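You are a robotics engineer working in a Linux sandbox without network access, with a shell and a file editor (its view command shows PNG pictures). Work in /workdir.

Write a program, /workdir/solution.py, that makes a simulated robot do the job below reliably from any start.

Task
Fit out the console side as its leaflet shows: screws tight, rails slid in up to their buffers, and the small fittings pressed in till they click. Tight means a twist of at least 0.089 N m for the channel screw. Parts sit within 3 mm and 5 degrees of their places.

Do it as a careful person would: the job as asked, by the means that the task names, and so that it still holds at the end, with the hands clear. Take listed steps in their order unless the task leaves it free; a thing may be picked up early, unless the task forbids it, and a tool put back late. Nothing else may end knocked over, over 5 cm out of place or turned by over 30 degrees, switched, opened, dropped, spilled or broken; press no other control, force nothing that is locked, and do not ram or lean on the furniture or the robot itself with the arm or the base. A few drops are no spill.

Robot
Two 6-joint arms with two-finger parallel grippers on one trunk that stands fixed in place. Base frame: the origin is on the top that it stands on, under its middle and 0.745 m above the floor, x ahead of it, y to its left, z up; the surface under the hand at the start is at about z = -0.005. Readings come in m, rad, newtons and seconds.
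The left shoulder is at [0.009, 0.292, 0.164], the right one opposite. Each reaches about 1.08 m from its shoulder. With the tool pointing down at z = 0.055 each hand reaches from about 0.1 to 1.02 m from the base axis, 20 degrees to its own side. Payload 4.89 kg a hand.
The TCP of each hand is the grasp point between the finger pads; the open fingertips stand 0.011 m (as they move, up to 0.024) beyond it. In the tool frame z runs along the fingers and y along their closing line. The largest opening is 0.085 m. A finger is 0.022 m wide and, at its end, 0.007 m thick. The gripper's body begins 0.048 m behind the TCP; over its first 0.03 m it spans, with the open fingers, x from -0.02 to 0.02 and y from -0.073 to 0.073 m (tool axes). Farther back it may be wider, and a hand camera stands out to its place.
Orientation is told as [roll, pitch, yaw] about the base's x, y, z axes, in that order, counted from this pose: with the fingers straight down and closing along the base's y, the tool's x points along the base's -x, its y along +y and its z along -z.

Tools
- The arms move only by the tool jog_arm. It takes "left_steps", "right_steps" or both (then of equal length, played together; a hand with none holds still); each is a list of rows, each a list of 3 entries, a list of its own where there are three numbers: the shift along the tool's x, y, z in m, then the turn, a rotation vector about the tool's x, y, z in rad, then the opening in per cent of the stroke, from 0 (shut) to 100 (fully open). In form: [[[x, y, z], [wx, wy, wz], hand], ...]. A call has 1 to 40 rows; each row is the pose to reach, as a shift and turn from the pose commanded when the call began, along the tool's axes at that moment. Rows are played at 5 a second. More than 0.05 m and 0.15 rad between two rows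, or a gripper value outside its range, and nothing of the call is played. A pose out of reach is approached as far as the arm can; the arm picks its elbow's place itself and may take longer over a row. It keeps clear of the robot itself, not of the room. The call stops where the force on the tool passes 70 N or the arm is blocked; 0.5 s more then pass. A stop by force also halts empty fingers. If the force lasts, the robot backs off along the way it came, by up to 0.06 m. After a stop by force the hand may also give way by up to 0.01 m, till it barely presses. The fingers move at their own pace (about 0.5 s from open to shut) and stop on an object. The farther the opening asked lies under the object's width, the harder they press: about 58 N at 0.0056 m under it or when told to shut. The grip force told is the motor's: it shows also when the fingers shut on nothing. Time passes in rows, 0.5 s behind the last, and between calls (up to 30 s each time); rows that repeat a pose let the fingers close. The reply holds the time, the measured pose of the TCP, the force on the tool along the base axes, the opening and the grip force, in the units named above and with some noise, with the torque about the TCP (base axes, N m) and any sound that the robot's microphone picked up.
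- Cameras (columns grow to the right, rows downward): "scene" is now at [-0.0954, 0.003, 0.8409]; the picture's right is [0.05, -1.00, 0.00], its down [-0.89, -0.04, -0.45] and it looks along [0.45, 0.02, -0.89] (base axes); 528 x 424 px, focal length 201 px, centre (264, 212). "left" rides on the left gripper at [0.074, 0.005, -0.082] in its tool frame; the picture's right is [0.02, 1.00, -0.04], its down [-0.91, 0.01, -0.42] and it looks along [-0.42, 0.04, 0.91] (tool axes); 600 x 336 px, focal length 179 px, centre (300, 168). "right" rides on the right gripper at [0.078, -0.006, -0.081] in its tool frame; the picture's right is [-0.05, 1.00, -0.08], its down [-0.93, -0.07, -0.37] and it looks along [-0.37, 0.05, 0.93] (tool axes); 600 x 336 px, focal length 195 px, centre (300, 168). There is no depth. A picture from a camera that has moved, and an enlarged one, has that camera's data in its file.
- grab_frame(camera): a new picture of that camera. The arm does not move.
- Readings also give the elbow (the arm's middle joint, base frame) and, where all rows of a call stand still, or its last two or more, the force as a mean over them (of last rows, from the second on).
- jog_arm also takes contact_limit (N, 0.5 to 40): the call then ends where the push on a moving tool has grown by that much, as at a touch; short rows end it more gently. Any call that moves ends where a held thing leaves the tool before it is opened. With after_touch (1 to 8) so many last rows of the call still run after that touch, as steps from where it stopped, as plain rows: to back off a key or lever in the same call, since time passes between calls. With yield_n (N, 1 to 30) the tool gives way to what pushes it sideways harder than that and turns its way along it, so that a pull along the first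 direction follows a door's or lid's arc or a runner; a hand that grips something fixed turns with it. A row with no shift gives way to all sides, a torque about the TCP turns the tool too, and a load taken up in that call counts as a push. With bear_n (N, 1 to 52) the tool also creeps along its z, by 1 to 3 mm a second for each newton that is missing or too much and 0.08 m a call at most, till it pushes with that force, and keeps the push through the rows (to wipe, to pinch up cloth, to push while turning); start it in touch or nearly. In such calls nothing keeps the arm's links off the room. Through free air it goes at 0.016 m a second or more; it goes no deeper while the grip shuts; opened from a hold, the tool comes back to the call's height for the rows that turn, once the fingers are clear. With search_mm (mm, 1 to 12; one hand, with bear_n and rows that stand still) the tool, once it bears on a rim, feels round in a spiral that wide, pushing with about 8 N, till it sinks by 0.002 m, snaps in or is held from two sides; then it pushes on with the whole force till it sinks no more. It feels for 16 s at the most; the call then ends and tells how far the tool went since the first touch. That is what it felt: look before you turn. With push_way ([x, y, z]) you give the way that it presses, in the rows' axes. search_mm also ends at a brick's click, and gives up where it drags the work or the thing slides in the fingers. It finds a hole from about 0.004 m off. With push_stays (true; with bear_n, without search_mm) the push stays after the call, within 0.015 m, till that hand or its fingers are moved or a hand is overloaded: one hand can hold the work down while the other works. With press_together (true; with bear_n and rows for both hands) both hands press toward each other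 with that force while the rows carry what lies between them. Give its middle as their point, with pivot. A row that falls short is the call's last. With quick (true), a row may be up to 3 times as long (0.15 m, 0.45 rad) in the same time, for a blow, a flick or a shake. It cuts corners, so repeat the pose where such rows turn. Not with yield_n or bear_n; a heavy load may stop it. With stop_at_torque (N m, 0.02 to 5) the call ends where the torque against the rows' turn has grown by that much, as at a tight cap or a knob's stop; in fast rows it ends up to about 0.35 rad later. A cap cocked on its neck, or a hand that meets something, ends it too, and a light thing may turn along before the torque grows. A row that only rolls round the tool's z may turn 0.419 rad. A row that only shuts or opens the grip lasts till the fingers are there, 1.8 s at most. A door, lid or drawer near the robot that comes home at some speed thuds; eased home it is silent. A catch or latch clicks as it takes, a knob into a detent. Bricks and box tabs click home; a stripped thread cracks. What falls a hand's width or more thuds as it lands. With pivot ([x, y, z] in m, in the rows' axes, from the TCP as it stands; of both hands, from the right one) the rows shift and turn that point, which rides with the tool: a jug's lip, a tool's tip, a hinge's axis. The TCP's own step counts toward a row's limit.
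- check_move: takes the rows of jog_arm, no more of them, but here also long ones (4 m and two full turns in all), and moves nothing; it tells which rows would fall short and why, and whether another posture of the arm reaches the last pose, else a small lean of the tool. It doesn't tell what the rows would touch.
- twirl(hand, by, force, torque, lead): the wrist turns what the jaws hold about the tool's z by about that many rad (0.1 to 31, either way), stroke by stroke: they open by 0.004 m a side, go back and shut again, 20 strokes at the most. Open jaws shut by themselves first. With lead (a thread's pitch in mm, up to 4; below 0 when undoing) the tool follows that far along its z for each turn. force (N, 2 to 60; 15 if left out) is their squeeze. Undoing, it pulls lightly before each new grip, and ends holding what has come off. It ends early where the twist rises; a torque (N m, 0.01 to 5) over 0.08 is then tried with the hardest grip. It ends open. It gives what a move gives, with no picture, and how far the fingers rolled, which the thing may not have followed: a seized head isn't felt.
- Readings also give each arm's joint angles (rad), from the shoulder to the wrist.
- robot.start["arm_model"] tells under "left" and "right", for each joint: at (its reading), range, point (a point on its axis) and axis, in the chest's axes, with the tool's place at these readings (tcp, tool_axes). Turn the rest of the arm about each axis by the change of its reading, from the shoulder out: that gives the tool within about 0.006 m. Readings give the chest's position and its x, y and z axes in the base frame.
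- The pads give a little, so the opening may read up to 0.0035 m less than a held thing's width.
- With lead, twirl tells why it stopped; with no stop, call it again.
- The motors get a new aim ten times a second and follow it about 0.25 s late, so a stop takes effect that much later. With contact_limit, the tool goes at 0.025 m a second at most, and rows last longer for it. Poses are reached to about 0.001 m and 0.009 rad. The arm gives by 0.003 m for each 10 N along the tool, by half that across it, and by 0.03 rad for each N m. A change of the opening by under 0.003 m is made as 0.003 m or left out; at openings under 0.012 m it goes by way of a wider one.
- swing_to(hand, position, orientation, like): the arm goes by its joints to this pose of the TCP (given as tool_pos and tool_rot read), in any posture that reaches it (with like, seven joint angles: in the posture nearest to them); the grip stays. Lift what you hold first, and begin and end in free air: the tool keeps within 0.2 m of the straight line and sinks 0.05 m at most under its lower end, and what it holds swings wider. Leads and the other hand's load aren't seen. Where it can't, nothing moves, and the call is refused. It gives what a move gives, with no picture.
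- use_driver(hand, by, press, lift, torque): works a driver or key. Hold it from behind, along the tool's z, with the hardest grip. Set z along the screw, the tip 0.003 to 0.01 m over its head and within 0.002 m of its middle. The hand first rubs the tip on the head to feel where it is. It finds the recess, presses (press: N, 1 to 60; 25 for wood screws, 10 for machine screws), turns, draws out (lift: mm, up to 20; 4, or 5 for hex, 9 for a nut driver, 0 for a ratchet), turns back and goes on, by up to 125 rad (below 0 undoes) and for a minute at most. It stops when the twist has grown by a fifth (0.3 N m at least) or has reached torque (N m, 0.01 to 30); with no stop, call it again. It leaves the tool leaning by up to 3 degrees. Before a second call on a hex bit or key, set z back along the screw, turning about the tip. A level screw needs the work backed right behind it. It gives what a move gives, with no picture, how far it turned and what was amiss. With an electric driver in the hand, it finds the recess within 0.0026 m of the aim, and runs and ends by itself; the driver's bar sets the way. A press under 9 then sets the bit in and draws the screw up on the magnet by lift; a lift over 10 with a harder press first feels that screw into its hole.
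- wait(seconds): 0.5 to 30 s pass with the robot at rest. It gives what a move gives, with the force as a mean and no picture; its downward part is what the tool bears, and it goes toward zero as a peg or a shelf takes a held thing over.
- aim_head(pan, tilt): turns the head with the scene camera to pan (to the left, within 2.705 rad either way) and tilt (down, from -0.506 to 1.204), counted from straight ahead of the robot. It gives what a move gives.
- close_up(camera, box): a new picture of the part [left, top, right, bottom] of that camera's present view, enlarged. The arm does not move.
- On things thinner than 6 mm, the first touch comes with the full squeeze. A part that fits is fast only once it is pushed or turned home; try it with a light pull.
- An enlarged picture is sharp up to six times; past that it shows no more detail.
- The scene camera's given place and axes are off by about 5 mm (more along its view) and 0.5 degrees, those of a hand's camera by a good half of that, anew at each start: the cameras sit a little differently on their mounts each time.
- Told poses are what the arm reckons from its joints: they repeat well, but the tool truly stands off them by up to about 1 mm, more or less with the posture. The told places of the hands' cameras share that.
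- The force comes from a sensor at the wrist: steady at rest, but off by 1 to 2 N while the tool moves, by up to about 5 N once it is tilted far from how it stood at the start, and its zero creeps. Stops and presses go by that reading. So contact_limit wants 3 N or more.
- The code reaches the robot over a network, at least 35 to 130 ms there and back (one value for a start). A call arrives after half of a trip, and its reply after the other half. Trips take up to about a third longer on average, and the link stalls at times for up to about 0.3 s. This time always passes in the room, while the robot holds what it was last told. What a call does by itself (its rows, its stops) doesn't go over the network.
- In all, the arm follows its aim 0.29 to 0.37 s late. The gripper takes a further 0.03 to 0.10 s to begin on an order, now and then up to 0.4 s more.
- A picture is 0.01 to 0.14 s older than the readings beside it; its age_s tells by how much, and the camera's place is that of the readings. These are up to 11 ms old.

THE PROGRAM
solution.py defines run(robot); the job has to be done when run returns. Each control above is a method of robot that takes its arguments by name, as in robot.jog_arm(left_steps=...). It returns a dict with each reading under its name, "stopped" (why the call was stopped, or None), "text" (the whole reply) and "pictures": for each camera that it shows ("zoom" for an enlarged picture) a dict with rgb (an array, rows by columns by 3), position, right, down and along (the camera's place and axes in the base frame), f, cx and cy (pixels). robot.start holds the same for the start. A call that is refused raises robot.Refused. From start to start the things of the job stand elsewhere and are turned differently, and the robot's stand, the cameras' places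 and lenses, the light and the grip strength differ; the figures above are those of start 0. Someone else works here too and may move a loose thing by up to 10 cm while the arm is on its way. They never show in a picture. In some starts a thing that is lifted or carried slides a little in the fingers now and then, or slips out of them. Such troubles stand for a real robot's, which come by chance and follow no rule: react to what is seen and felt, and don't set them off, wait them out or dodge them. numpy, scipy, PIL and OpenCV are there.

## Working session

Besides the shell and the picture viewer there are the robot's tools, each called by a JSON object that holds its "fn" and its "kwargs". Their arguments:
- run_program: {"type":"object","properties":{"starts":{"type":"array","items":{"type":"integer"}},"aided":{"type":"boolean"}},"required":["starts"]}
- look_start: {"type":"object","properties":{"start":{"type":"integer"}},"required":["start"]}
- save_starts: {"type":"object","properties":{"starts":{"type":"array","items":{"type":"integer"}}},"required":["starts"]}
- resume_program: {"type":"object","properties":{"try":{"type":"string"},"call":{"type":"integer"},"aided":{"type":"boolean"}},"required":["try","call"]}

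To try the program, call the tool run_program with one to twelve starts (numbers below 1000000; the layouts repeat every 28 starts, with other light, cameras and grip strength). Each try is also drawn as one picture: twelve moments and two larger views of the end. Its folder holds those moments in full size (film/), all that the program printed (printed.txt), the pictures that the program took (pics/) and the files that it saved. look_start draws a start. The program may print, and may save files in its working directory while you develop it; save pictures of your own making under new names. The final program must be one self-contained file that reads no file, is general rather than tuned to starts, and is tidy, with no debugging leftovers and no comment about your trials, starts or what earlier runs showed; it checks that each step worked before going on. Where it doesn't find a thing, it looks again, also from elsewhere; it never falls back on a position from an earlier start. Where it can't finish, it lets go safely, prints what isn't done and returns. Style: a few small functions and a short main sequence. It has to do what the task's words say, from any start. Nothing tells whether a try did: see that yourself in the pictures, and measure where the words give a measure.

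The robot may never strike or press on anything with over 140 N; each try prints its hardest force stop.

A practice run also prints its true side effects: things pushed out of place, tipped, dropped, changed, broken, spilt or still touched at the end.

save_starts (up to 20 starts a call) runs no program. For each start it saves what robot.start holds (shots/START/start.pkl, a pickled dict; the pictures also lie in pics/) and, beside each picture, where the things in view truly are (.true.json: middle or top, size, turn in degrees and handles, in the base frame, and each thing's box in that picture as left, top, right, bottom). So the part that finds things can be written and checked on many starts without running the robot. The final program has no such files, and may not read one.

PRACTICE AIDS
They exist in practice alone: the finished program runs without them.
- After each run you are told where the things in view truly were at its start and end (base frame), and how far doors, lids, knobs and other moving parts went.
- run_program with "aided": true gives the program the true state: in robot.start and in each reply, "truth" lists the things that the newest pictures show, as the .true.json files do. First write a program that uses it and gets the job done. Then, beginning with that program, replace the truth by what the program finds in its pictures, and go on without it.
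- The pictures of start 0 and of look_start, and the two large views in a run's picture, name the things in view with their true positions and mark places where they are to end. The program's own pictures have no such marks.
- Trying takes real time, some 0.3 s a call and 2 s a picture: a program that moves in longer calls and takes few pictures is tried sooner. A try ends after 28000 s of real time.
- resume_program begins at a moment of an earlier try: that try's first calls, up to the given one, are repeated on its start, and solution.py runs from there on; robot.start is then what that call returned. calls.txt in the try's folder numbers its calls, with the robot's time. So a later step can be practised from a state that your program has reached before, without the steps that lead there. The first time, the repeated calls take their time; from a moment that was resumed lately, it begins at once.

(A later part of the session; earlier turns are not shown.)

```bash
cd /workdir && cat src/h_fetch.py src/h_fit.py
```

```text
# ---------------------------------------------------------------- fetching things

FREE_SPOTS = ((120, -88), (-55, -95), (55, -95), (120, 88), (-55, 95), (55, 95), (128, 0))  # on the panel
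RESTS = {  # the pitches and spins at which to put down a thing that cannot be righted in one go, the best first
    SCREW: [(pitch, ROUND) for pitch in (78, 120, 60, 150, 180)],
    DOWEL: [(pitch, ROUND) for pitch in (90, 120, 60, 150)],
    BUFFER: [(pitch, (0, 90, 180, 270)) for pitch in (90, 120, 60, 180)],
    CLIP: [(pitch, (90, 270)) for pitch in (90, 120, 60, 180)] + [(90, (0, 180))],
    CATCH: [(90, (180,)), (90, (0,)), (90, (90, 270)), (171, (0, 180)), (135, (90, 270)), (45, (90, 270))],
}


def hold_at(x, tips, width, lean=0.0, side=0.0):
    """The tool's pose in a thing's frame, with the fingertips at x and at the level `tips`."""
    return (shift(x, 0, tips + 6 * abs(np.sin(np.radians(lean)))) @ turn(y=lean) @ turn(z=side)
            @ shift(z=tip_reach(width)) @ DOWN)


def way_in(kind, seat):
    """The first and the last pose of a thing as the fingers put it in."""
    if kind is RAIL:
        return [seat @ shift(x, 0, 0.5) for x in (-240, -120)]
    return [shift(z=z) @ seat for z in (30, 0 if kind.long else 0.4 * kind.entry - 1)]


@dataclasses.dataclass(eq=False)
class Grasp:
    cost: float
    thing: Thing
    pose: np.ndarray  # the thing's, turned as suits the hold
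    hold: np.ndarray  # the tool's pose in the thing's frame
    width: float
    opening: float
    square: bool = True  # the pads lie flat on the thing, so that it keeps its posture

    def way(self):
        """The tool's poses before, at and after the grip."""
        tool = self.pose @ self.hold
        return tool @ shift(z=-60), tool, tool @ shift(z=-60) if self.opening == STROKE else shift(z=70) @ tool


def usual_grasps(thing):
    """Grasps from above. The last ones are for a thing close to the robot's foot: with the pads' corners, and from wide open."""
    kind = thing.kind
    for (choice, x), rise, lean, side in itertools.product(
            enumerate(kind.spots), (0, 3), kind.leans, (0,) if 180 in kind.turns else (0, 180)):
        camera_low = max(0, (lean if side else -lean) - 20)
        cost = abs(lean) + 3 * camera_low + 6 * choice + 8 * rise
        ways = [(cost, hold_at(x, kind.tips + rise, kind.width, lean, side), kind.width + 10)]
        if abs(lean) > 20 and not (rise or camera_low):
            corner = hold_at(x + 5 * np.sign(lean), kind.tips - 1, kind.width, lean, side)
            ways += [(cost + 500, corner, kind.width + 10), (cost + 1000, corner, STROKE)]
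        for (cost, hold, opening), spin in itertools.product(ways, kind.turns):
            yield Grasp(cost, thing, thing.pose @ turn(z=spin), hold, kind.width, opening)


def odd_grasps(room, thing):
    """Grasps of a thing that lies anyhow or in a tight spot: along any level axis, from low down, near the pads' corners."""
    kind = thing.kind
    poses = [thing.pose] + [thing.pose @ kind.end_for_end] * (kind is DOWEL)
    levels = [kind.tips + 4] + [kind.middle[2], kind.bounds[0][2] + 4] * thing.stray
    for pose, (rank, level) in itertools.product(poses, enumerate(levels)):
        for (choice, axis), side in itertools.product(enumerate([*pose[:3, :3].T, *room.panel[:3, :2].T]), (1, -1)):
            if abs(axis[2]) > 0.4:
                continue
            axis, nub = side * axis, apply(pose, (0, 0, level))
            span = (apply(pose, kind.corners) - nub) @ axis
            frame = (shift(*nub + axis * (span.max() + span.min()) / 2) @ turn(z=np.degrees(np.arctan2(-axis[0], axis[1])))
                     @ turn(x=np.degrees(np.arcsin(axis[2]))))
            width, square = np.ptp(span), choice < 2 or kind.turns == ROUND and abs(axis @ pose[:3, 2]) < 0.07
            for lean, aside, deep in itertools.product((0, 15, -15, 30, -30, 45, -45, 60, 70), range(-8, 9, 4), (6, 4, 2.5)):
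                tool = frame @ turn(y=lean) @ shift(aside, 0, tip_reach(width) - deep) @ DOWN
                cost = (200 + max(lean, -2 * lean) / 2 + 3 * abs(aside) - 8 * deep
                        + 30 * rank + 50 * choice * (not square))
                yield Grasp(cost, thing, pose, inv(pose) @ tool, width, width + 8, square)


def grasps(room, hand, things):
    """The grasps of the things that leave room for the hand, the handiest first."""
    options = []
    for rank, thing in enumerate(sorted(things, key=lambda thing: gap(thing.pose, hand.aim)[0])):
        odd = not thing.kind.long and (thing.stray or thing.kind in (CATCH, CLIP))
        for grasp in [*(usual_grasps(thing) if thing.pose[2, 2] > 0.8 else ()), *(odd_grasps(room, thing) if odd else ())]:
            yaw = heading(turn(z=40 + 40 * hand.side) @ grasp.pose @ grasp.hold @ DOWN)
            alike = [abs(miss.pose @ miss.hold - grasp.pose @ grasp.hold).max(0) < (0.3, 0.3, 0.3, 8) for miss in room.misses]
            grasp.cost += abs(yaw) / 12 + 3 * rank + 300 * sum(map(all, alike))
            options.append(grasp)
    for grasp in sorted(options, key=lambda grasp: grasp.cost):
        way = grasp.way()
        if all(room.spare(hand, tool, opening, grasp.thing) >= 0
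               for tool, opening in [(way[1], grasp.width)] + [(tool, grasp.opening) for tool in way]):
            yield grasp


def first_plan(room, hand, things, places):
    """The handiest grasp by which the arm can take one of the things to one of the places, and that place."""
    kind, refused = things[0].kind, set()
    over, steep = shift(*room.panel[:3, 3] + (0, 0, kind.tips + 130)), 0.25 if kind is DRIVER else 0.66
    neutral = over @ hand.neutral
    for grasp in grasps(room, hand, things):
        ways = [[pose @ grasp.hold for pose in way_in(kind, place)] for place in places]
        spares = [min(3, *(room.spare(hand, tool, grasp.width + 6, grasp.thing) for tool in way))
                  if way[0][2, 2] < -steep and (grasp.square or place[2, 2] < 0.9) else -1 for place, way in zip(places, ways)]
        turns = [gap(place, grasp.pose)[1] + 0.1 * abs(heading(turn(z=70 * hand.side) @ way[0] @ DOWN))
                 for place, way in zip(places, ways)]
        best = np.argmin([np.inf if spare < 0 else angle - 40 * spare for spare, angle in zip(spares, turns)])
        taking, putting = grasp.way(), ways[best]
        postures = np.round([taking[0][:3, :3], putting[0][:3, :3]], 1).tobytes()
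        if spares[best] < 0 or grasp.thing.stray and postures in refused:
            continue
        hub_out, hub_in = (over @ shift(*-tool[:3, 3]) @ tool for tool in (taking[0], putting[0]))
        if abs(hand.width - grasp.opening) > 3:
            hand.grip(grasp.opening)
        if hand.reaches(room.above(hand, hand.aim, neutral), neutral, hub_out, *taking, hub_out, hub_in, *putting):
            return grasp, places[best]
        refused.add(postures)
    return None


def lying_at(kind, place, pitch, spins):
    """The poses of a thing that rests on a place with its top pitched toward the place's x."""
    poses = [turn(y=pitch) @ turn(z=spin) @ shift(*-kind.middle) for spin in spins]
    return [place @ shift(z=-apply(pose, kind.corners)[:, 2].min()) @ pose for pose in poses]


def plan_detour(room, hand, thing, seats):
    """A plan to put a stray thing in its socket, or else on the panel so that it can be taken on from there."""
    kind = thing.kind
    sockets = [shift(z=kind.sunk / 3) @ pose @ turn(z=a) for pose in room.sockets[:2] for a in {0, 180, *kind.turns}]
    plan = sockets and first_plan(room, hand, [thing], sockets)
    if plan or not any(grasps(room, hand, [thing])):
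        return plan
    places = []
    for (x, y), yaw in itertools.product(FREE_SPOTS, (-135, 180, -90, 135, -45, 90, 0)):
        place = room.panel @ shift(x, y) @ turn(z=yaw)
        laid = Thing(kind, lying_at(kind, place, *RESTS[kind][0])[0], stray=True)
        if gap(place, thing.pose)[0] > 30 and first_plan(room, hand, [laid], seats + sockets):
            places.append(place)
        if len(places) == 3:
            break
    for rest, place in itertools.product(RESTS[kind], places):
        plan = plan or first_plan(room, hand, [thing], lying_at(kind, place, *rest))
    return plan


def plan_grasp(room, hand, kind, seat):
    """Chooses a loose thing, a stray one first, with a grasp and a goal for it, and opens the fingers."""
    strays, seats = [thing for thing in room.loose(kind) if thing.stray], [seat @ turn(z=a) for a in kind.turns]
    others = [thing for thing in room.loose(kind) if not thing.stray]
    plan = strays and (first_plan(room, hand, strays, seats) or not kind.long and plan_detour(room, hand, strays[0], seats))
    plan = plan or others and first_plan(room, hand, others, seats)
    if plan:
        plan[0].thing.pose, hand.opening = plan[0].pose, plan[0].opening
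    return plan or (None, None)


def take(room, hand, grasp):
    """Closes in on a thing, watching that it stays, and grips it. Tells whether the hand has it."""
    thing, hold, kind = grasp.thing, grasp.hold, grasp.thing.kind
    over = kind.bounds[1][2] - kind.tips
    room.travel(hand, thing.pose @ hold @ shift(z=-over - 45), level=kind.tips + 70)
    for back, tolerance in ((over + 5, 5.0), (0, 2.0)):
        before = thing.pose
        if not (spot(room, hand, thing) or thing.stray or kind is DOWEL):  # of these, the grip tells
            room.dismiss(thing)
            return False
        distance, angle = gap(before @ shift(*hold[:3, 3] * kind.long), thing.pose @ shift(*hold[:3, 3] * kind.long))
        if distance > tolerance or angle > (4 if thing.stray else 2) * tolerance:
            thing.jumps += 1
            if thing.jumps > 2:
                room.dismiss(thing)
            return False
        touched = hand.jog(thing.pose @ hold @ shift(z=-back), contact_limit=10, step=4.5, rows=2 * bool(back))
        if touched and gap(thing.pose @ hold, hand.pose)[0] > 2.5:
            room.misses.append(grasp)
            if thing.stray:
                room.dismiss(thing)
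            return False
    hand.grip(grasp.width + 4)
    hand.grip(0)
    room.dismiss(thing)
    if abs(hand.width + 0.3 - grasp.width) > 2 if grasp.square else hand.width < 3:
        hand.grip(max(hand.width + 8, grasp.opening))
        room.misses.append(grasp)
        return False
    held = inv(hold)
    held[[0, 2], 3] = apply(inv(hand.pose), thing.pose[:3, 3])[[0, 2]]
    hand.load = Load(kind, held, hand.width, thing.pose)
    if not thing.stray:
        room.sockets.append(thing.pose)
    return True


def draw_out(hand):
    """Lifts the load out of its holder: straight up, or else giving way toward the wrist as little as may be."""
    entry, back = hand.load.kind.entry, -hand.aim[:2, 2] / max(norm(hand.aim[:2, 2]), 0.1)
    for give in (0, 3, 4, 5, 6, 8, 10):
        way = [shift(*share * give * back, z) @ hand.aim for share, z in ((0.7, 0.4 * entry), (1, entry), (4, entry + 10))]
        if hand.reaches(*in_steps([hand.aim] + way, 5)):
            return hand.move(*way, step=5)
    raise Trouble(f"the {hand.load.kind.name} cannot be lifted")


def release(hand):
    hand.grip(hand.width + 7)
    hand.load = None


def set_down(room, hand, place):
    """Lets go of the load in its socket or on a resting place, and looks how it has come to lie."""
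    kind = hand.load.kind
    room.travel(hand, hand.with_load_at(shift(z=kind.entry + 12) @ place), step=25)
    hand.jog(hand.with_load_at(shift(z=-1) @ place), contact_limit=5, step=1.5)
    if place[2, 2] > 0.99 and not kind.long:
        hand.feel_for_hole(4)
    release(hand)
    hand.back_off()
    room.lost = not locate(room, hand, kind, place @ shift(*kind.middle))


def fetch(room, hand, kind, seat):
    """Takes a thing for the seat, first moving it if it cannot be held as it lies. Gives the pose that it is to get."""
    for _ in range(12):
        search(room, hand, kind)
        grasp, goal = plan_grasp(room, hand, kind, seat)
        if not grasp:
            for thing in {*room.loose(kind), *room.loose(DOWEL)}:
                room.dismiss(thing)
            room.dismissed.clear()
            break
        if not take(room, hand, grasp):
            hand.back_off()
            continue
        room.lost = True  # until it is put somewhere
        draw_out(hand)
        if gap(goal, seat)[0] < 1:
            return goal
        set_down(room, hand, goal)
    raise Trouble(f"the {kind.name} cannot be gripped")


def check_load(hand):
    """Looks how the thing sits in the fingers, where it may have slid."""
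    kind, guess = hand.load.kind, hand.load_pose
    if abs(hand.width - hand.load.width) > 2:
        raise Trouble(f"the {kind.name} has slipped")
    view = hand.look(apply(guess, kind.corners), 15)
    grip = guess @ shift(*apply(inv(hand.load.pose), (0, 0, tip_reach(hand.width) - 4)))
    spreads = (((0, 0.6, 0.5, 0, 3, 0.6), (10, 0.6, 4, 0, 4, 0.6), (0, -8, 8, -16, 16)) if kind.long
               else ((0, 0.3, 0.4, 0, 0, 0), (0, 0.3, 5, 0, 0, 0)))
    pose, clear = refit(kind, [view], guess, grip, *spreads)
    slide, ray = (pose - guess)[:3, 3], (grip - view.pose)[:3, 3]
    if clear > PLAIN and (kind.long or clear > 0.8 and norm(np.cross(slide, ray)) > 1.3 * norm(ray)):
        hand.load.pose = inv(hand.pose) @ pose


# ---------------------------------------------------------------- fitting the parts

def bring(room, hand, pose):
    """Carries the load to a pose in free air, checking just above it how it sits in the fingers."""
    room.travel(hand, shift(z=25 if hand.load.kind.long else 10) @ hand.with_load_at(pose), step=25)
    check_load(hand)
    if hand.jog(hand.with_load_at(pose), contact_limit=10, step=4):
        raise Trouble(f"the {hand.load.kind.name} meets something on its way")


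def height_over(hand, seat, x=0.0):
    return apply(inv(seat) @ hand.load_pose, (x, 0, 0))[2]


def inspect(room, hand, kind, seat, slack):
    """Backs off from a part just put in and looks at it, from more sides if it seems off its seat by over the slack.

    Gives how far off its corners are.
    """
    hand.back_off()
    spread = (12, 4, 0, 0, 0, 2) if kind is RAIL else (4, 4, 5, 0, 2, 3) if kind.long else (0, 0.6, 10, 0, 0, 0)
    frame, views = seat if kind.long else shift(*seat[:3, 3]) @ turn(z=heading(hand.pose)), []
    for yaws in (None, (-45, 0, -90), (45, -135, 90)):
        if yaws:
            room.face(hand, seat[:3, 3], 200, (30, 20, 40), yaws)
        views.append(room.look(hand, apply(seat, kind.corners), 15))
        pose, clear = refit(kind, views, seat, frame, np.multiply(spread, 0.15), spread)
        miss = apply(inv(seat) @ pose, kind.corners) - kind.corners
        if clear > PLAIN and (np.all(abs(miss) < slack) or len(views) == 3):
            return miss
    raise Trouble(f"the {kind.name} is not in its place")


def lay_channel(room, hand, seat):
    """Sets the front peg in its hole, then swings the rear one into its own."""
    peg = shift(PEG_X[1] - SEATS[CHANNEL][0][0, 3])
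    bring(room, hand, seat @ peg @ shift(z=CHANNEL.entry + 2) @ turn(y=1) @ inv(peg))
    hand.jog(shift(z=-CHANNEL.entry - 2) @ hand.aim, contact_limit=5, step=1.5)
    if height_over(hand, seat, peg[0, 3]) > CHANNEL.entry - 2:
        hand.feel_for_hole(4)
    for yaw in (0, 1, -1, 0):
        hand.jog(hand.with_load_at(seat @ peg @ turn(0, -0.3, yaw) @ inv(peg)))
    release(hand)
    if abs(inspect(room, hand, CHANNEL, seat, 2)).max() > 2.7:
        raise Trouble("the channel's pegs are not in their holes")


def start_in_hole(room, hand, seat):
    """Lowers the load till it has entered its seat, feeling for the hole if need be."""
    kind = hand.load.kind

    def entered(depth):
        return hand.clicked or height_over(hand, seat) < kind.entry - depth

    for reach in (3, 5, 7):
        bring(room, hand, seat @ shift(z=kind.entry + 4))
        hand.clicked = False
        hand.jog(hand.with_load_at(seat @ shift(z=-3)), contact_limit=5, step=1.5)
        if kind is CATCH:  # a free search would drag the rail along
            for radius in (1.2, 1 + reach / 3):
                if not entered(1.7):
                    hand.rub(8, radius)
            found = entered(1.7)
        else:
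            found = entered(5) or hand.feel_for_hole(reach) or entered(3)
        astray = (hand.load_pose - seat)[:2, 3]
        if found and norm(astray) > 3:
            hand.bear(4, shift(*-0.8 * astray) @ hand.aim, step=1.5, rows=2)
        if found:
            return
        hand.lift(kind.entry + 5, step=5)
    raise Trouble(f"the {kind.name} does not go into its hole")


def set_screw(room, hand, seat):
    start_in_hole(room, hand, seat)
    release(hand)
    if abs(inspect(room, hand, SCREW, seat, 3.5)).max() > 3.5:
        raise Trouble("the screw does not stand in its hole")


def fingertips_at(room, hand, path):
    """Poses of the shut hand, as upright as may be, with its tips at the points of the path."""
    for lean, toward, yaw in itertools.product((0, 12, 24, 36), (0, 90, 180), (0, 180)):
        slant = turn(z=toward) @ turn(y=lean) @ turn(z=yaw - toward) @ shift(z=tip_reach(0)) @ DOWN
        tools = [pose @ shift(z=lean / 5) @ slant for pose in path]
        if all(room.spare(hand, tool, 0) > 0 for tool in tools) and hand.reaches(shift(z=40) @ tools[0], *tools):
            return tools
    raise Trouble("the fingertips do not get there")


def press_home(room, hand, kind, seat):
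    """Presses on a fitting with the fingertips, rubbing round a little if it sticks."""
    top = seat @ (shift(4, 0, 9) if kind is CATCH else shift(z=kind.bounds[1][2]))
    above, home = fingertips_at(room, hand, [top @ shift(z=kind.entry + 4), top])
    hand.opening = 0
    hand.move(shift(z=25) @ above, rows=4)
    hand.move(above)
    if hand.jog(shift(z=-2) @ home, contact_limit=6, step=2):
        hand.press(10, 20, 30, 40, 52)
        for radius in (1.2, 2.0):
            if not hand.clicked:
                hand.rub(50, radius)


def press_in(room, hand, seat):
    """Starts a fitting in its seat and presses it in till it clicks."""
    kind = hand.load.kind
    start_in_hole(room, hand, seat)
    hand.press(10, 20)
    release(hand)
    hand.back_off()
    if not hand.clicked:
        press_home(room, hand, kind, seat)
        hand.lift(25)
    if not hand.clicked:
        raise Trouble(f"the {kind.name} does not click in")


def push_rail(room, hand, seat, behind):
    """Pushes a rail that is at most so far behind its seat up to the buffer."""
    tail = seat @ shift(RAIL.bounds[0][0] - 11, 0, 2)
    for force in (10, 20, 35):
        hand.grip(0)
        first, last = fingertips_at(room, hand, [tail @ shift(-behind - 15), tail @ shift(-2)])
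        room.travel(hand, shift(z=35) @ first, level=60)
        hand.move(first, step=10)
        hand.jog(seat @ shift(12) @ inv(seat) @ last, contact_limit=force, step=5)
        hand.move(seat @ shift(-12) @ inv(seat) @ hand.aim)
        behind = -inspect(room, hand, RAIL, seat, (1.5, 5, 5))[:, 0].mean()
        if behind < 1.5:
            return
    raise Trouble("the rail does not reach its buffer")


def slide_rail(room, hand, seat):
    """Threads a rail into its channel's open end, and pushes it on by its tail."""
    mouth, inside = way_in(RAIL, seat)
    for y, z in ((0, 0), (-1.5, 0), (1.5, 0), (0, -1), (0, 1.5)):
        start = mouth @ shift(0, y, z)
        bring(room, hand, start)
        if not hand.jog(hand.with_load_at(start @ shift(25)), hand.with_load_at(inside), contact_limit=10, step=5):
            break
        hand.move(hand.with_load_at(start), step=10)
    else:
        raise Trouble("the rail jams in the channel")
    release(hand)
    hand.lift(35)
    push_rail(room, hand, seat, gap(seat, inside)[0])


def reseat_rails(room, hand):
    """Looks whether the rails still meet their buffers, and pushes on one that does not."""
    for seat in hand.panel @ SEATS[RAIL]:
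        room.face(hand, apply(seat, (-40, 0, 0)), 200)
        view = room.look(hand, apply(seat, RAIL.corners))
        pose, clear = refit(RAIL, [view], seat, seat, (2, 1, 0, 0, 0, 0), (20, 2, 0, 0, 0, 0))
        behind = -apply(inv(seat), pose[:3, 3])[0] if clear > PLAIN else 20
        if behind > 1:
            push_rail(room, hand, seat, behind)


def clear_hand(room, hand):
    """Takes what the hand still holds back to where it lay. Fingers that have lost their load open low over the panel."""
    hand.settle()
    hand.aim = hand.pose
    if hand.load and hand.width > 3:
        set_down(room, hand, hand.load.home)
    elif hand.load:
        hand.load = None
        room.travel(hand, shift(*apply(room.panel, (120, 0, 70))) @ hand.neutral, level=100)
        hand.grip(STROKE)
    else:
        hand.back_off()


METHODS = {CHANNEL: lay_channel, SCREW: set_screw, RAIL: slide_rail}


def fit_part(room, hand, kind, seat):
    """Fetches a part and fits it in the seat, with fresh attempts where something goes wrong."""
    for attempts_left in reversed(range(6)):
        try:
            goal = fetch(room, hand, kind, seat)
            METHODS.get(kind, press_in)(room, hand, goal)
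            room.things.append(Thing(kind, goal, fitted=True))
            room.lost = False
            return
        except Trouble:
            clear_hand(room, hand)
            if not attempts_left:
                raise
```

```bash
cd /workdir && cat dev/common.py dev/log.py dev/lg.sh dev/ev.sh dev/sub.py dev/t6.py; ls runs 2>/dev/null | tail -5; ls
```

```text
# ---- dev helpers
import pickle as _pk
from PIL import Image as _Im
np.set_printoptions(precision=2,suppress=True,linewidth=200)
TRUTH={}
def things(r):
    t=r.get('truth')
    return [] if t is None else (t['things'] if isinstance(t,dict) else t)
def extra(r):
    return ' | '.join(l for l in r['text'].split('\n') if not l.startswith(('time:','left_','right_','chest','head pan','left joints','right joints','stops so far')))
def six(p): return np.r_[p[:3,3],Rotation.from_matrix(p[:3,:3]).as_euler('xyz',degrees=True)]
def savepic(name,v): _Im.fromarray(v.rgb.astype(np.uint8)).save(name+'.png')
def pack(v): return dict(rgb=v.rgb.astype(np.uint8),f=v.f,centre=v.centre,size=v.size,told=v.told,pose=v.pose)
class Spy:
    def __init__(s,robot): s._r=robot; s.start=robot.start; s.Refused=robot.Refused; s.T=list(things(robot.start)); s.n=0; s.now=[]
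    def __getattr__(s,k):
        f=getattr(s._r,k)
        def g(**kw):
            s.n+=1
            r=f(**kw)
            if r.get('pictures'):
                s.now=things(r)
                for x in s.now:
                    s.T=[y for y in s.T if not (y['name']==x['name'] and norm(np.array(y['centre'])-x['centre'])<.006)]+[x]
            return r
        return g
    def where(s,name):
        return [shift(*1000*np.array(x['centre']))@turn(z=x['yaw']) for x in sorted(s.T,key=lambda x:x['centre'][0] if 'runner' in name and 'buf' not in name else -x['centre'][1]) if x['name']==name]
VERBOSE=[0]
_jog=Hand.jog
def _vjog(s,*poses,**kw):
    r=_jog(s,*poses,**kw)
    e=to_six(inv(poses[-1])@s.pose); x=extra(s.reply)
    if VERBOSE[0]>1 or (VERBOSE[0] and (x or norm(e[:3])>1.3 or norm(e[3:])>.8 or len(kw)>1)):
        print(' #%d'%s.robot.n,s.name[0],six(s.pose)[[0,1,2,5]].round(1),'e',e.round(1),'F',s.read('contact_force'),'w',round(s.width,1),{k:v for k,v in kw.items() if k!='step'} or '',x.replace('the force on the tool changed by as much as was asked; the commanded pose now lies on the row\'s line, as far along as the tool got','touch')[:330])
    return r
Hand.jog=_vjog
def start0(robot):
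    robot=Spy(robot); L,R=Hand.__new__(Hand),Hand.__new__(Hand)
    for h,n in((L,'left'),(R,'right')):
        r=robot.wait(seconds=.5); r['pictures']=robot.grab_frame(camera=n)['pictures']; robot.start=r; h.__init__(robot,n)
        h.opening=h.width if h.read('finger_force')<5 else 0; h.opening=min(h.opening,85)
    L.correction=from_six([-0.2,.55,.6,-.04,-.18,-.16]); R.correction=from_six([-1.48,.9,-3,.13,.15,-.3])
    return robot,L,R,shift(321.5,49.45,36.4)@turn(z=-91.24)
def grasp_at(x,tip,width,lean=0,side=0):
    return shift(x,0,tip+6*abs(np.sin(np.radians(lean))))@turn(y=lean)@turn(z=side)@shift(z=tip_reach(width))@DOWN
# ---- logging wrappers (development only)
import sys as _sys, traceback as _tb
TN={CHANNEL:('runner channel',3.75),RAIL:('runner rail',13),SCREW:('channel screw',8),BUFFER:('runner buffer',10.5),CATCH:('release catch',5),CLIP:('panel clip',5),DOWEL:('fluted dowel',15),DRIVER:('electric cross screwdriver',153),BIT:('electric cross screwdriver',153)}
_L=[]; _D=[]; _S={}
import time as _time; _t0=_time.time()
def log(*a): _L.append('#%d '%_S['r'].n+' '.join(str(x) for x in a))
def note(*a): log('!!',*a); print('#%d'%_S['r'].n,*a)
def _r(v,n=1): return '['+' '.join('%.*f'%(n,x) for x in v)+']'
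def _truth(kind,P):
    T=[(shift(*1000*np.array(t['centre']))@turn(z=t['yaw']-90*(kind is CLIP)),t['tilt']) for t in _S['r'].now if kind in TN and t['name']==TN[kind][0]]
    if not T: return ''
    Q,t=min(T,key=lambda t:gap(t[0],P)[0]); e=to_six(inv(P@shift(z=TN[kind][1]))@Q)
    return 'true'+_r(e[[0,1,2,5]] if kind.turns!=ROUND else e[:3])+'t%d'%t
_refit=refit
def refit(kind,views,guess,frame,*spread):
    P,q=_refit(kind,views,guess,frame,*spread); who=_sys._getframe(1).f_code.co_name.replace('<genexpr>','spot')
    log(' ',who,kind.name,'%.2f'%q,_r(to_six(inv(guess)@P)),_truth(kind,P))
    _D.append(dict(tag=who,n=_S['r'].n,kind=kind.name,v=[dict(pack(v),rgb=cv2.imencode('.png',np.clip(v.rgb,0,255).astype(np.uint8))[1],screens=v.screens) for v in views],guess=guess,frame=frame,spread=spread,P=P,q=q,T=_S['r'].now,L=_S['left'].pose,R=_S['right'].pose))
    return P,q
_find=find
def find(kind,views,panel,grounds,rest,count):
    F=_find(kind,views,panel,grounds,rest,count); log(' find',kind.name,*['%.2f'%q+_r(apply(inv(panel),P[:3,3])[:2],0) for P,q in sorted(F,key=lambda r:-r[1])[:9] if q>.3])
    _D.append(dict(tag='find',n=_S['r'].n,kind=kind.name,v=[dict(pack(view),rgb=cv2.imencode('.png',np.clip(view.rgb,0,255).astype(np.uint8))[1],screens=view.screens) for view in views],PN=panel,grounds=grounds,rest=rest,count=count,F=F,T=_S['r'].now))
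    return F
_hi=Hand.__init__
def _hinit(s,robot,name): _hi(s,robot,name); _S[name]=s
Hand.__init__=_hinit
def _ljog(s,*poses,**kw):
    r=_jog(s,*poses,**kw); x=extra(s.reply).replace('the force on the tool changed by as much as was asked; the commanded pose now lies on the row\'s line, as far along as the tool got','touch')
    o={k:v for k,v in kw.items() if k in('bear_n','search_mm','contact_limit')}
    if x or o: log('   jog',s.name[0],_r(apply(inv(s.panel if s.panel is not None else np.eye(4)),(s.load_pose if s.load else s.pose)[:3,3])),'F',_r(s.read('contact_force'),0),'w%.1f'%s.width,*['%s=%s'%(k[:4],v) for k,v in o.items()],x[:260])
    if r and 'as much as' not in r and 'search_mm' not in kw or 'leant' in x or 'thud' in x: note('STOP',x[:120])
    return r
Hand.jog=_ljog
_ti=Trouble.__init__
def _tinit(s,*a): _ti(s,*a); note('TROUBLE',str(a[0])[:100])
Trouble.__init__=_tinit
def _wrap(name,f):
    g=globals()[name]
    def w(*a,**k):
        r=g(*a,**k); f(r,*a,**k); return r
    globals()[name]=w
def _p(P):
    P=inv(_S['left'].panel)@P; return _r([*P[:3,3],np.degrees(np.arccos(np.clip(P[2,2],-1,1))),np.degrees(np.arctan2(P[1,2],P[0,2])) if abs(P[2,2])<.999 else heading(P)],0)
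_wrap('plan_grasp',lambda r,room,hand,kind,*a:note('no plan',kind.name) if not r[0] else log('PLAN',kind.name,'at',_p(r[0].pose),'tool',_p(r[0].pose@r[0].hold@DOWN),'c%.0f w%.0f'%(r[0].cost,r[0].width),'goal',_p(r[1]),'tool',_p(r[1]@r[0].hold@DOWN)))
def _ap(r,room,kind,views,point):
    log('LOCATE',kind.name,'%.2f'%r[1],*([] if r[0] is None else [_p(r[0]),_truth(kind,r[0])])); keep('any',*views,what=kind.name,point=point,P=r[0],q=r[1]); _snap(room)
_wrap('any_pose',_ap)
_wrap('shows_hole',lambda r,*a:log('hole',r))
_wrap('changes',lambda r,room,*a:log('CHANGES',*['%.1f'%s+_r(six(inv(room.panel)@p)[[0,1,2]],0) for p,s in r[:3]]))
_wrap('take',lambda r,room,hand,g:r or note('not taken',g.thing.kind.name,'w%.1f'%hand.width,g.thing in room.things))
_wrap('calibrate',lambda r,hand,panel:(log('cal',hand.name,_r(six(hand.panel)),_r(to_six(inv(panel)@hand.panel)),hand.white),_D.append(dict(tag='cal',hand=hand.name,PN=hand.panel,c=hand.correction,m=hand.mount,white=hand.white))))
_wrap('survey_bench',lambda r,room,*a:log('bench',*[t.kind.name+_r(six(t.pose)[[0,1,5]],0) for t in room.things]))
_wrap('height_over',lambda r,*a:log('   height %.1f'%r))
_run=run
def run(robot):
    robot=_S['r']=Spy(robot); ud=robot._r.use_driver
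    def use_driver(**k):
        robot.n+=1; r=ud(**k); log('   driver',extra(r)[:300],r['right_ft_torque']); return r
    robot.use_driver=use_driver
    try: (globals().get('trial') or _run)(robot)
    except Exception: note(_tb.format_exc()[-500:])
    finally:
        open('log.txt','w').write('\n'.join(_L)+'\n'); _pk.dump(_D,open('D.pkl','wb')); print('calls',robot.n,'cpu %.0f real %.0f'%(_time.process_time(),_time.time()-_t0))
def _snap(room):
    _S['room']=room
    _D.append(dict(tag='snap',n=_S['r'].n,kind='',things=[(t.kind.name,t.pose.round(4).tolist(),t.fitted,t.margin) for t in room.things],load={h:_S[h].load and (_S[h].load.kind.name,_S[h].load.pose.round(5).tolist()) for h in('left','right')}))
_fp=fit_part
def fit_part(room,hand,kind,seat): _snap(room); log('PART',kind.name); return _fp(room,hand,kind,seat)
_ts=tighten_screws
def tighten_screws(room,*a): _snap(room); log('PART driver'); return _ts(room,*a)
def restore(robot):
    K={k.name:k for k in list(SEATS)+[DRIVER,STAND,LEAFLET]}; H=[]
    for n in('left','right'):
        r=robot.wait(seconds=.5); r['pictures']=robot.grab_frame(camera=n)['pictures']; robot.start=r; h=Hand(robot,n); H.append(h)
        h.opening=min(85,h.width) if h.read('finger_force')<5 else 0
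        h.panel,h.correction,h.mount,h.white=[np.array(x) for x in STATE[n]]
    room=Room(H[0].panel)
    def ortho(p): p=np.array(p); p[:3,:3]=Rotation.from_matrix(p[:3,:3]).as_matrix(); return p
    room.things=[Thing(K[k],ortho(p),f,m) for k,p,f,m in STATE['things']]
    return room,*H
def keep(tag,*vs,**k): _D.append(dict(tag=tag,n=_S['r'].n,kind='',v=[dict(pack(v),rgb=cv2.imencode('.png',np.clip(v.rgb,0,255).astype(np.uint8))[1],screens=v.screens) for v in vs],T=_S['r'].now,**k))
def _tp(): return [_r(to_six(inv(_S['left'].panel)@shift(*1000*np.array(t['centre'])))[:2]) for t in _S['r'].now if t['name']=='console side']
_wrap('follow_panel',lambda r,room,hand,*o:log('FOLLOW',_r(six(hand.panel)[[0,1,5]]),'true',*_tp()))
TN[STAND]=('tool block',29)
_note=note
def note(*a):
    _S['notes']=_S.get('notes',0)+1
    (_note if _S['notes']<8 else lambda *a:log('!!',*a))(*a)
#!/bin/bash
# lg.sh run from to [grep -v pattern]
awk -v a=$2 -v b=$3 '{n=substr($1,2)+0} n>=a&&n<=b' /workdir/runs/$1/log.txt | grep -v -E "cont=10 $|${4:-zzzz}" | sed -e 's/stopped in row [0-9]* (left hand): //; s/-\?\b0\.0\b/0/g; s/the left tool went since the first touch/went/; s/; the commanded pose.*//; s/   */ /' | cut -c1-${W:-190}
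#!/bin/bash
echo == $1; grep -E "PLAN|DROP|LOCATE|!!|CHANGES" /workdir/runs/$1/log.txt | grep -v -E "LOCATE [a-z]* 0\.[012]" | awk -v a=$2 -v b=$3 '{n=substr($1,2)+0} n>=a && n<=b' | sed 's/ tool / /g; s/\.[0-9]\([] ]\)/\1/g' | cut -c1-125
def sub(f,*pairs):
    f='/workdir/'+(f if '/' in f else 'src/'+f); s=open(f).read()
    for a,b in pairs:
        assert a in s,(f,a)
        s=s.replace(a,b)
    open(f,'w').write(s)
def subdef(f,name,new):
    "replace a top-level def/class by new text"
    import re
    f='/workdir/'+(f if '/' in f else 'src/'+f); s=open(f).read()
    m=re.search(r'^(def|class) '+name+r'\b.*?(?=\n\n\n|\n*\Z)',s,re.S|re.M); assert m,name
    s=s[:m.start()]+new.strip('\n')+s[m.end():] if new.strip() else s[:m.start()]+s[m.end():].lstrip('\n')
    open(f,'w').write(s)
# parts are dropped on their way
_tr=Room.travel; _drop={}
def travel(room,hand,goal,level=75.,step=35.):
    if hand.load and _drop.get(hand.load.kind,0)>0 and _S.pop('armed',0):
        _drop[hand.load.kind]-=1; rng=_S['rng']; path=in_steps([hand.aim]+room.way(hand,goal,level),25); k=rng.integers(1,len(path)-1)
        rows=hand.steps(path[:k+3])[hand.name+'_steps']
        for r in rows[k:]: r[2]=100*(hand.load.width+12)/85
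        hand.reply=hand.robot.jog_arm(**{hand.name+'_steps':rows}); hand.aim=hand.pose; hand.lift(25); hand.grip(0); log('DROP',hand.load.kind.name,_p(path[k])); _S['notes']=99
        raise Trouble('dropped')
    return _tr(room,hand,goal,level,step)
Room.travel=travel
def trial(robot):
    L,R=Hand(robot,'left'),Hand(robot,'right'); room=get_bearings(robot,L,R)
    _S['rng']=np.random.default_rng(int(room.panel[0,3]*100)); _drop.update(DROPS)
    for kind in KINDS:
        take_stock(room,L,R,kind)
        for seat in (L.panel@SEATS[kind])[:DROPS.get(kind,9) if kind not in (CHANNEL,RAIL,BUFFER) else 9]:
            n=robot.n; _S['armed']=1; was=_drop.get(kind,0)
            try: fit_part(room,L,kind,seat); r='ok'
            except Trouble as t: r='FAIL '+str(t)[:30]; room.lost=None; L.load=None; room.things=[t for t in room.things if not t.stray]
            if was or r!='ok': print(kind.name,n,robot.n-n,r,end='; ')
            if robot.n>1200: return
            if r!='ok' and kind.long: return
            if r!='ok': break
050_start0
051_start0
051_start12
051_start17
051_start7
__pycache__
bak
build.sh
dev
mont.py
pics
runs
shots
solution.py
src
start0
```

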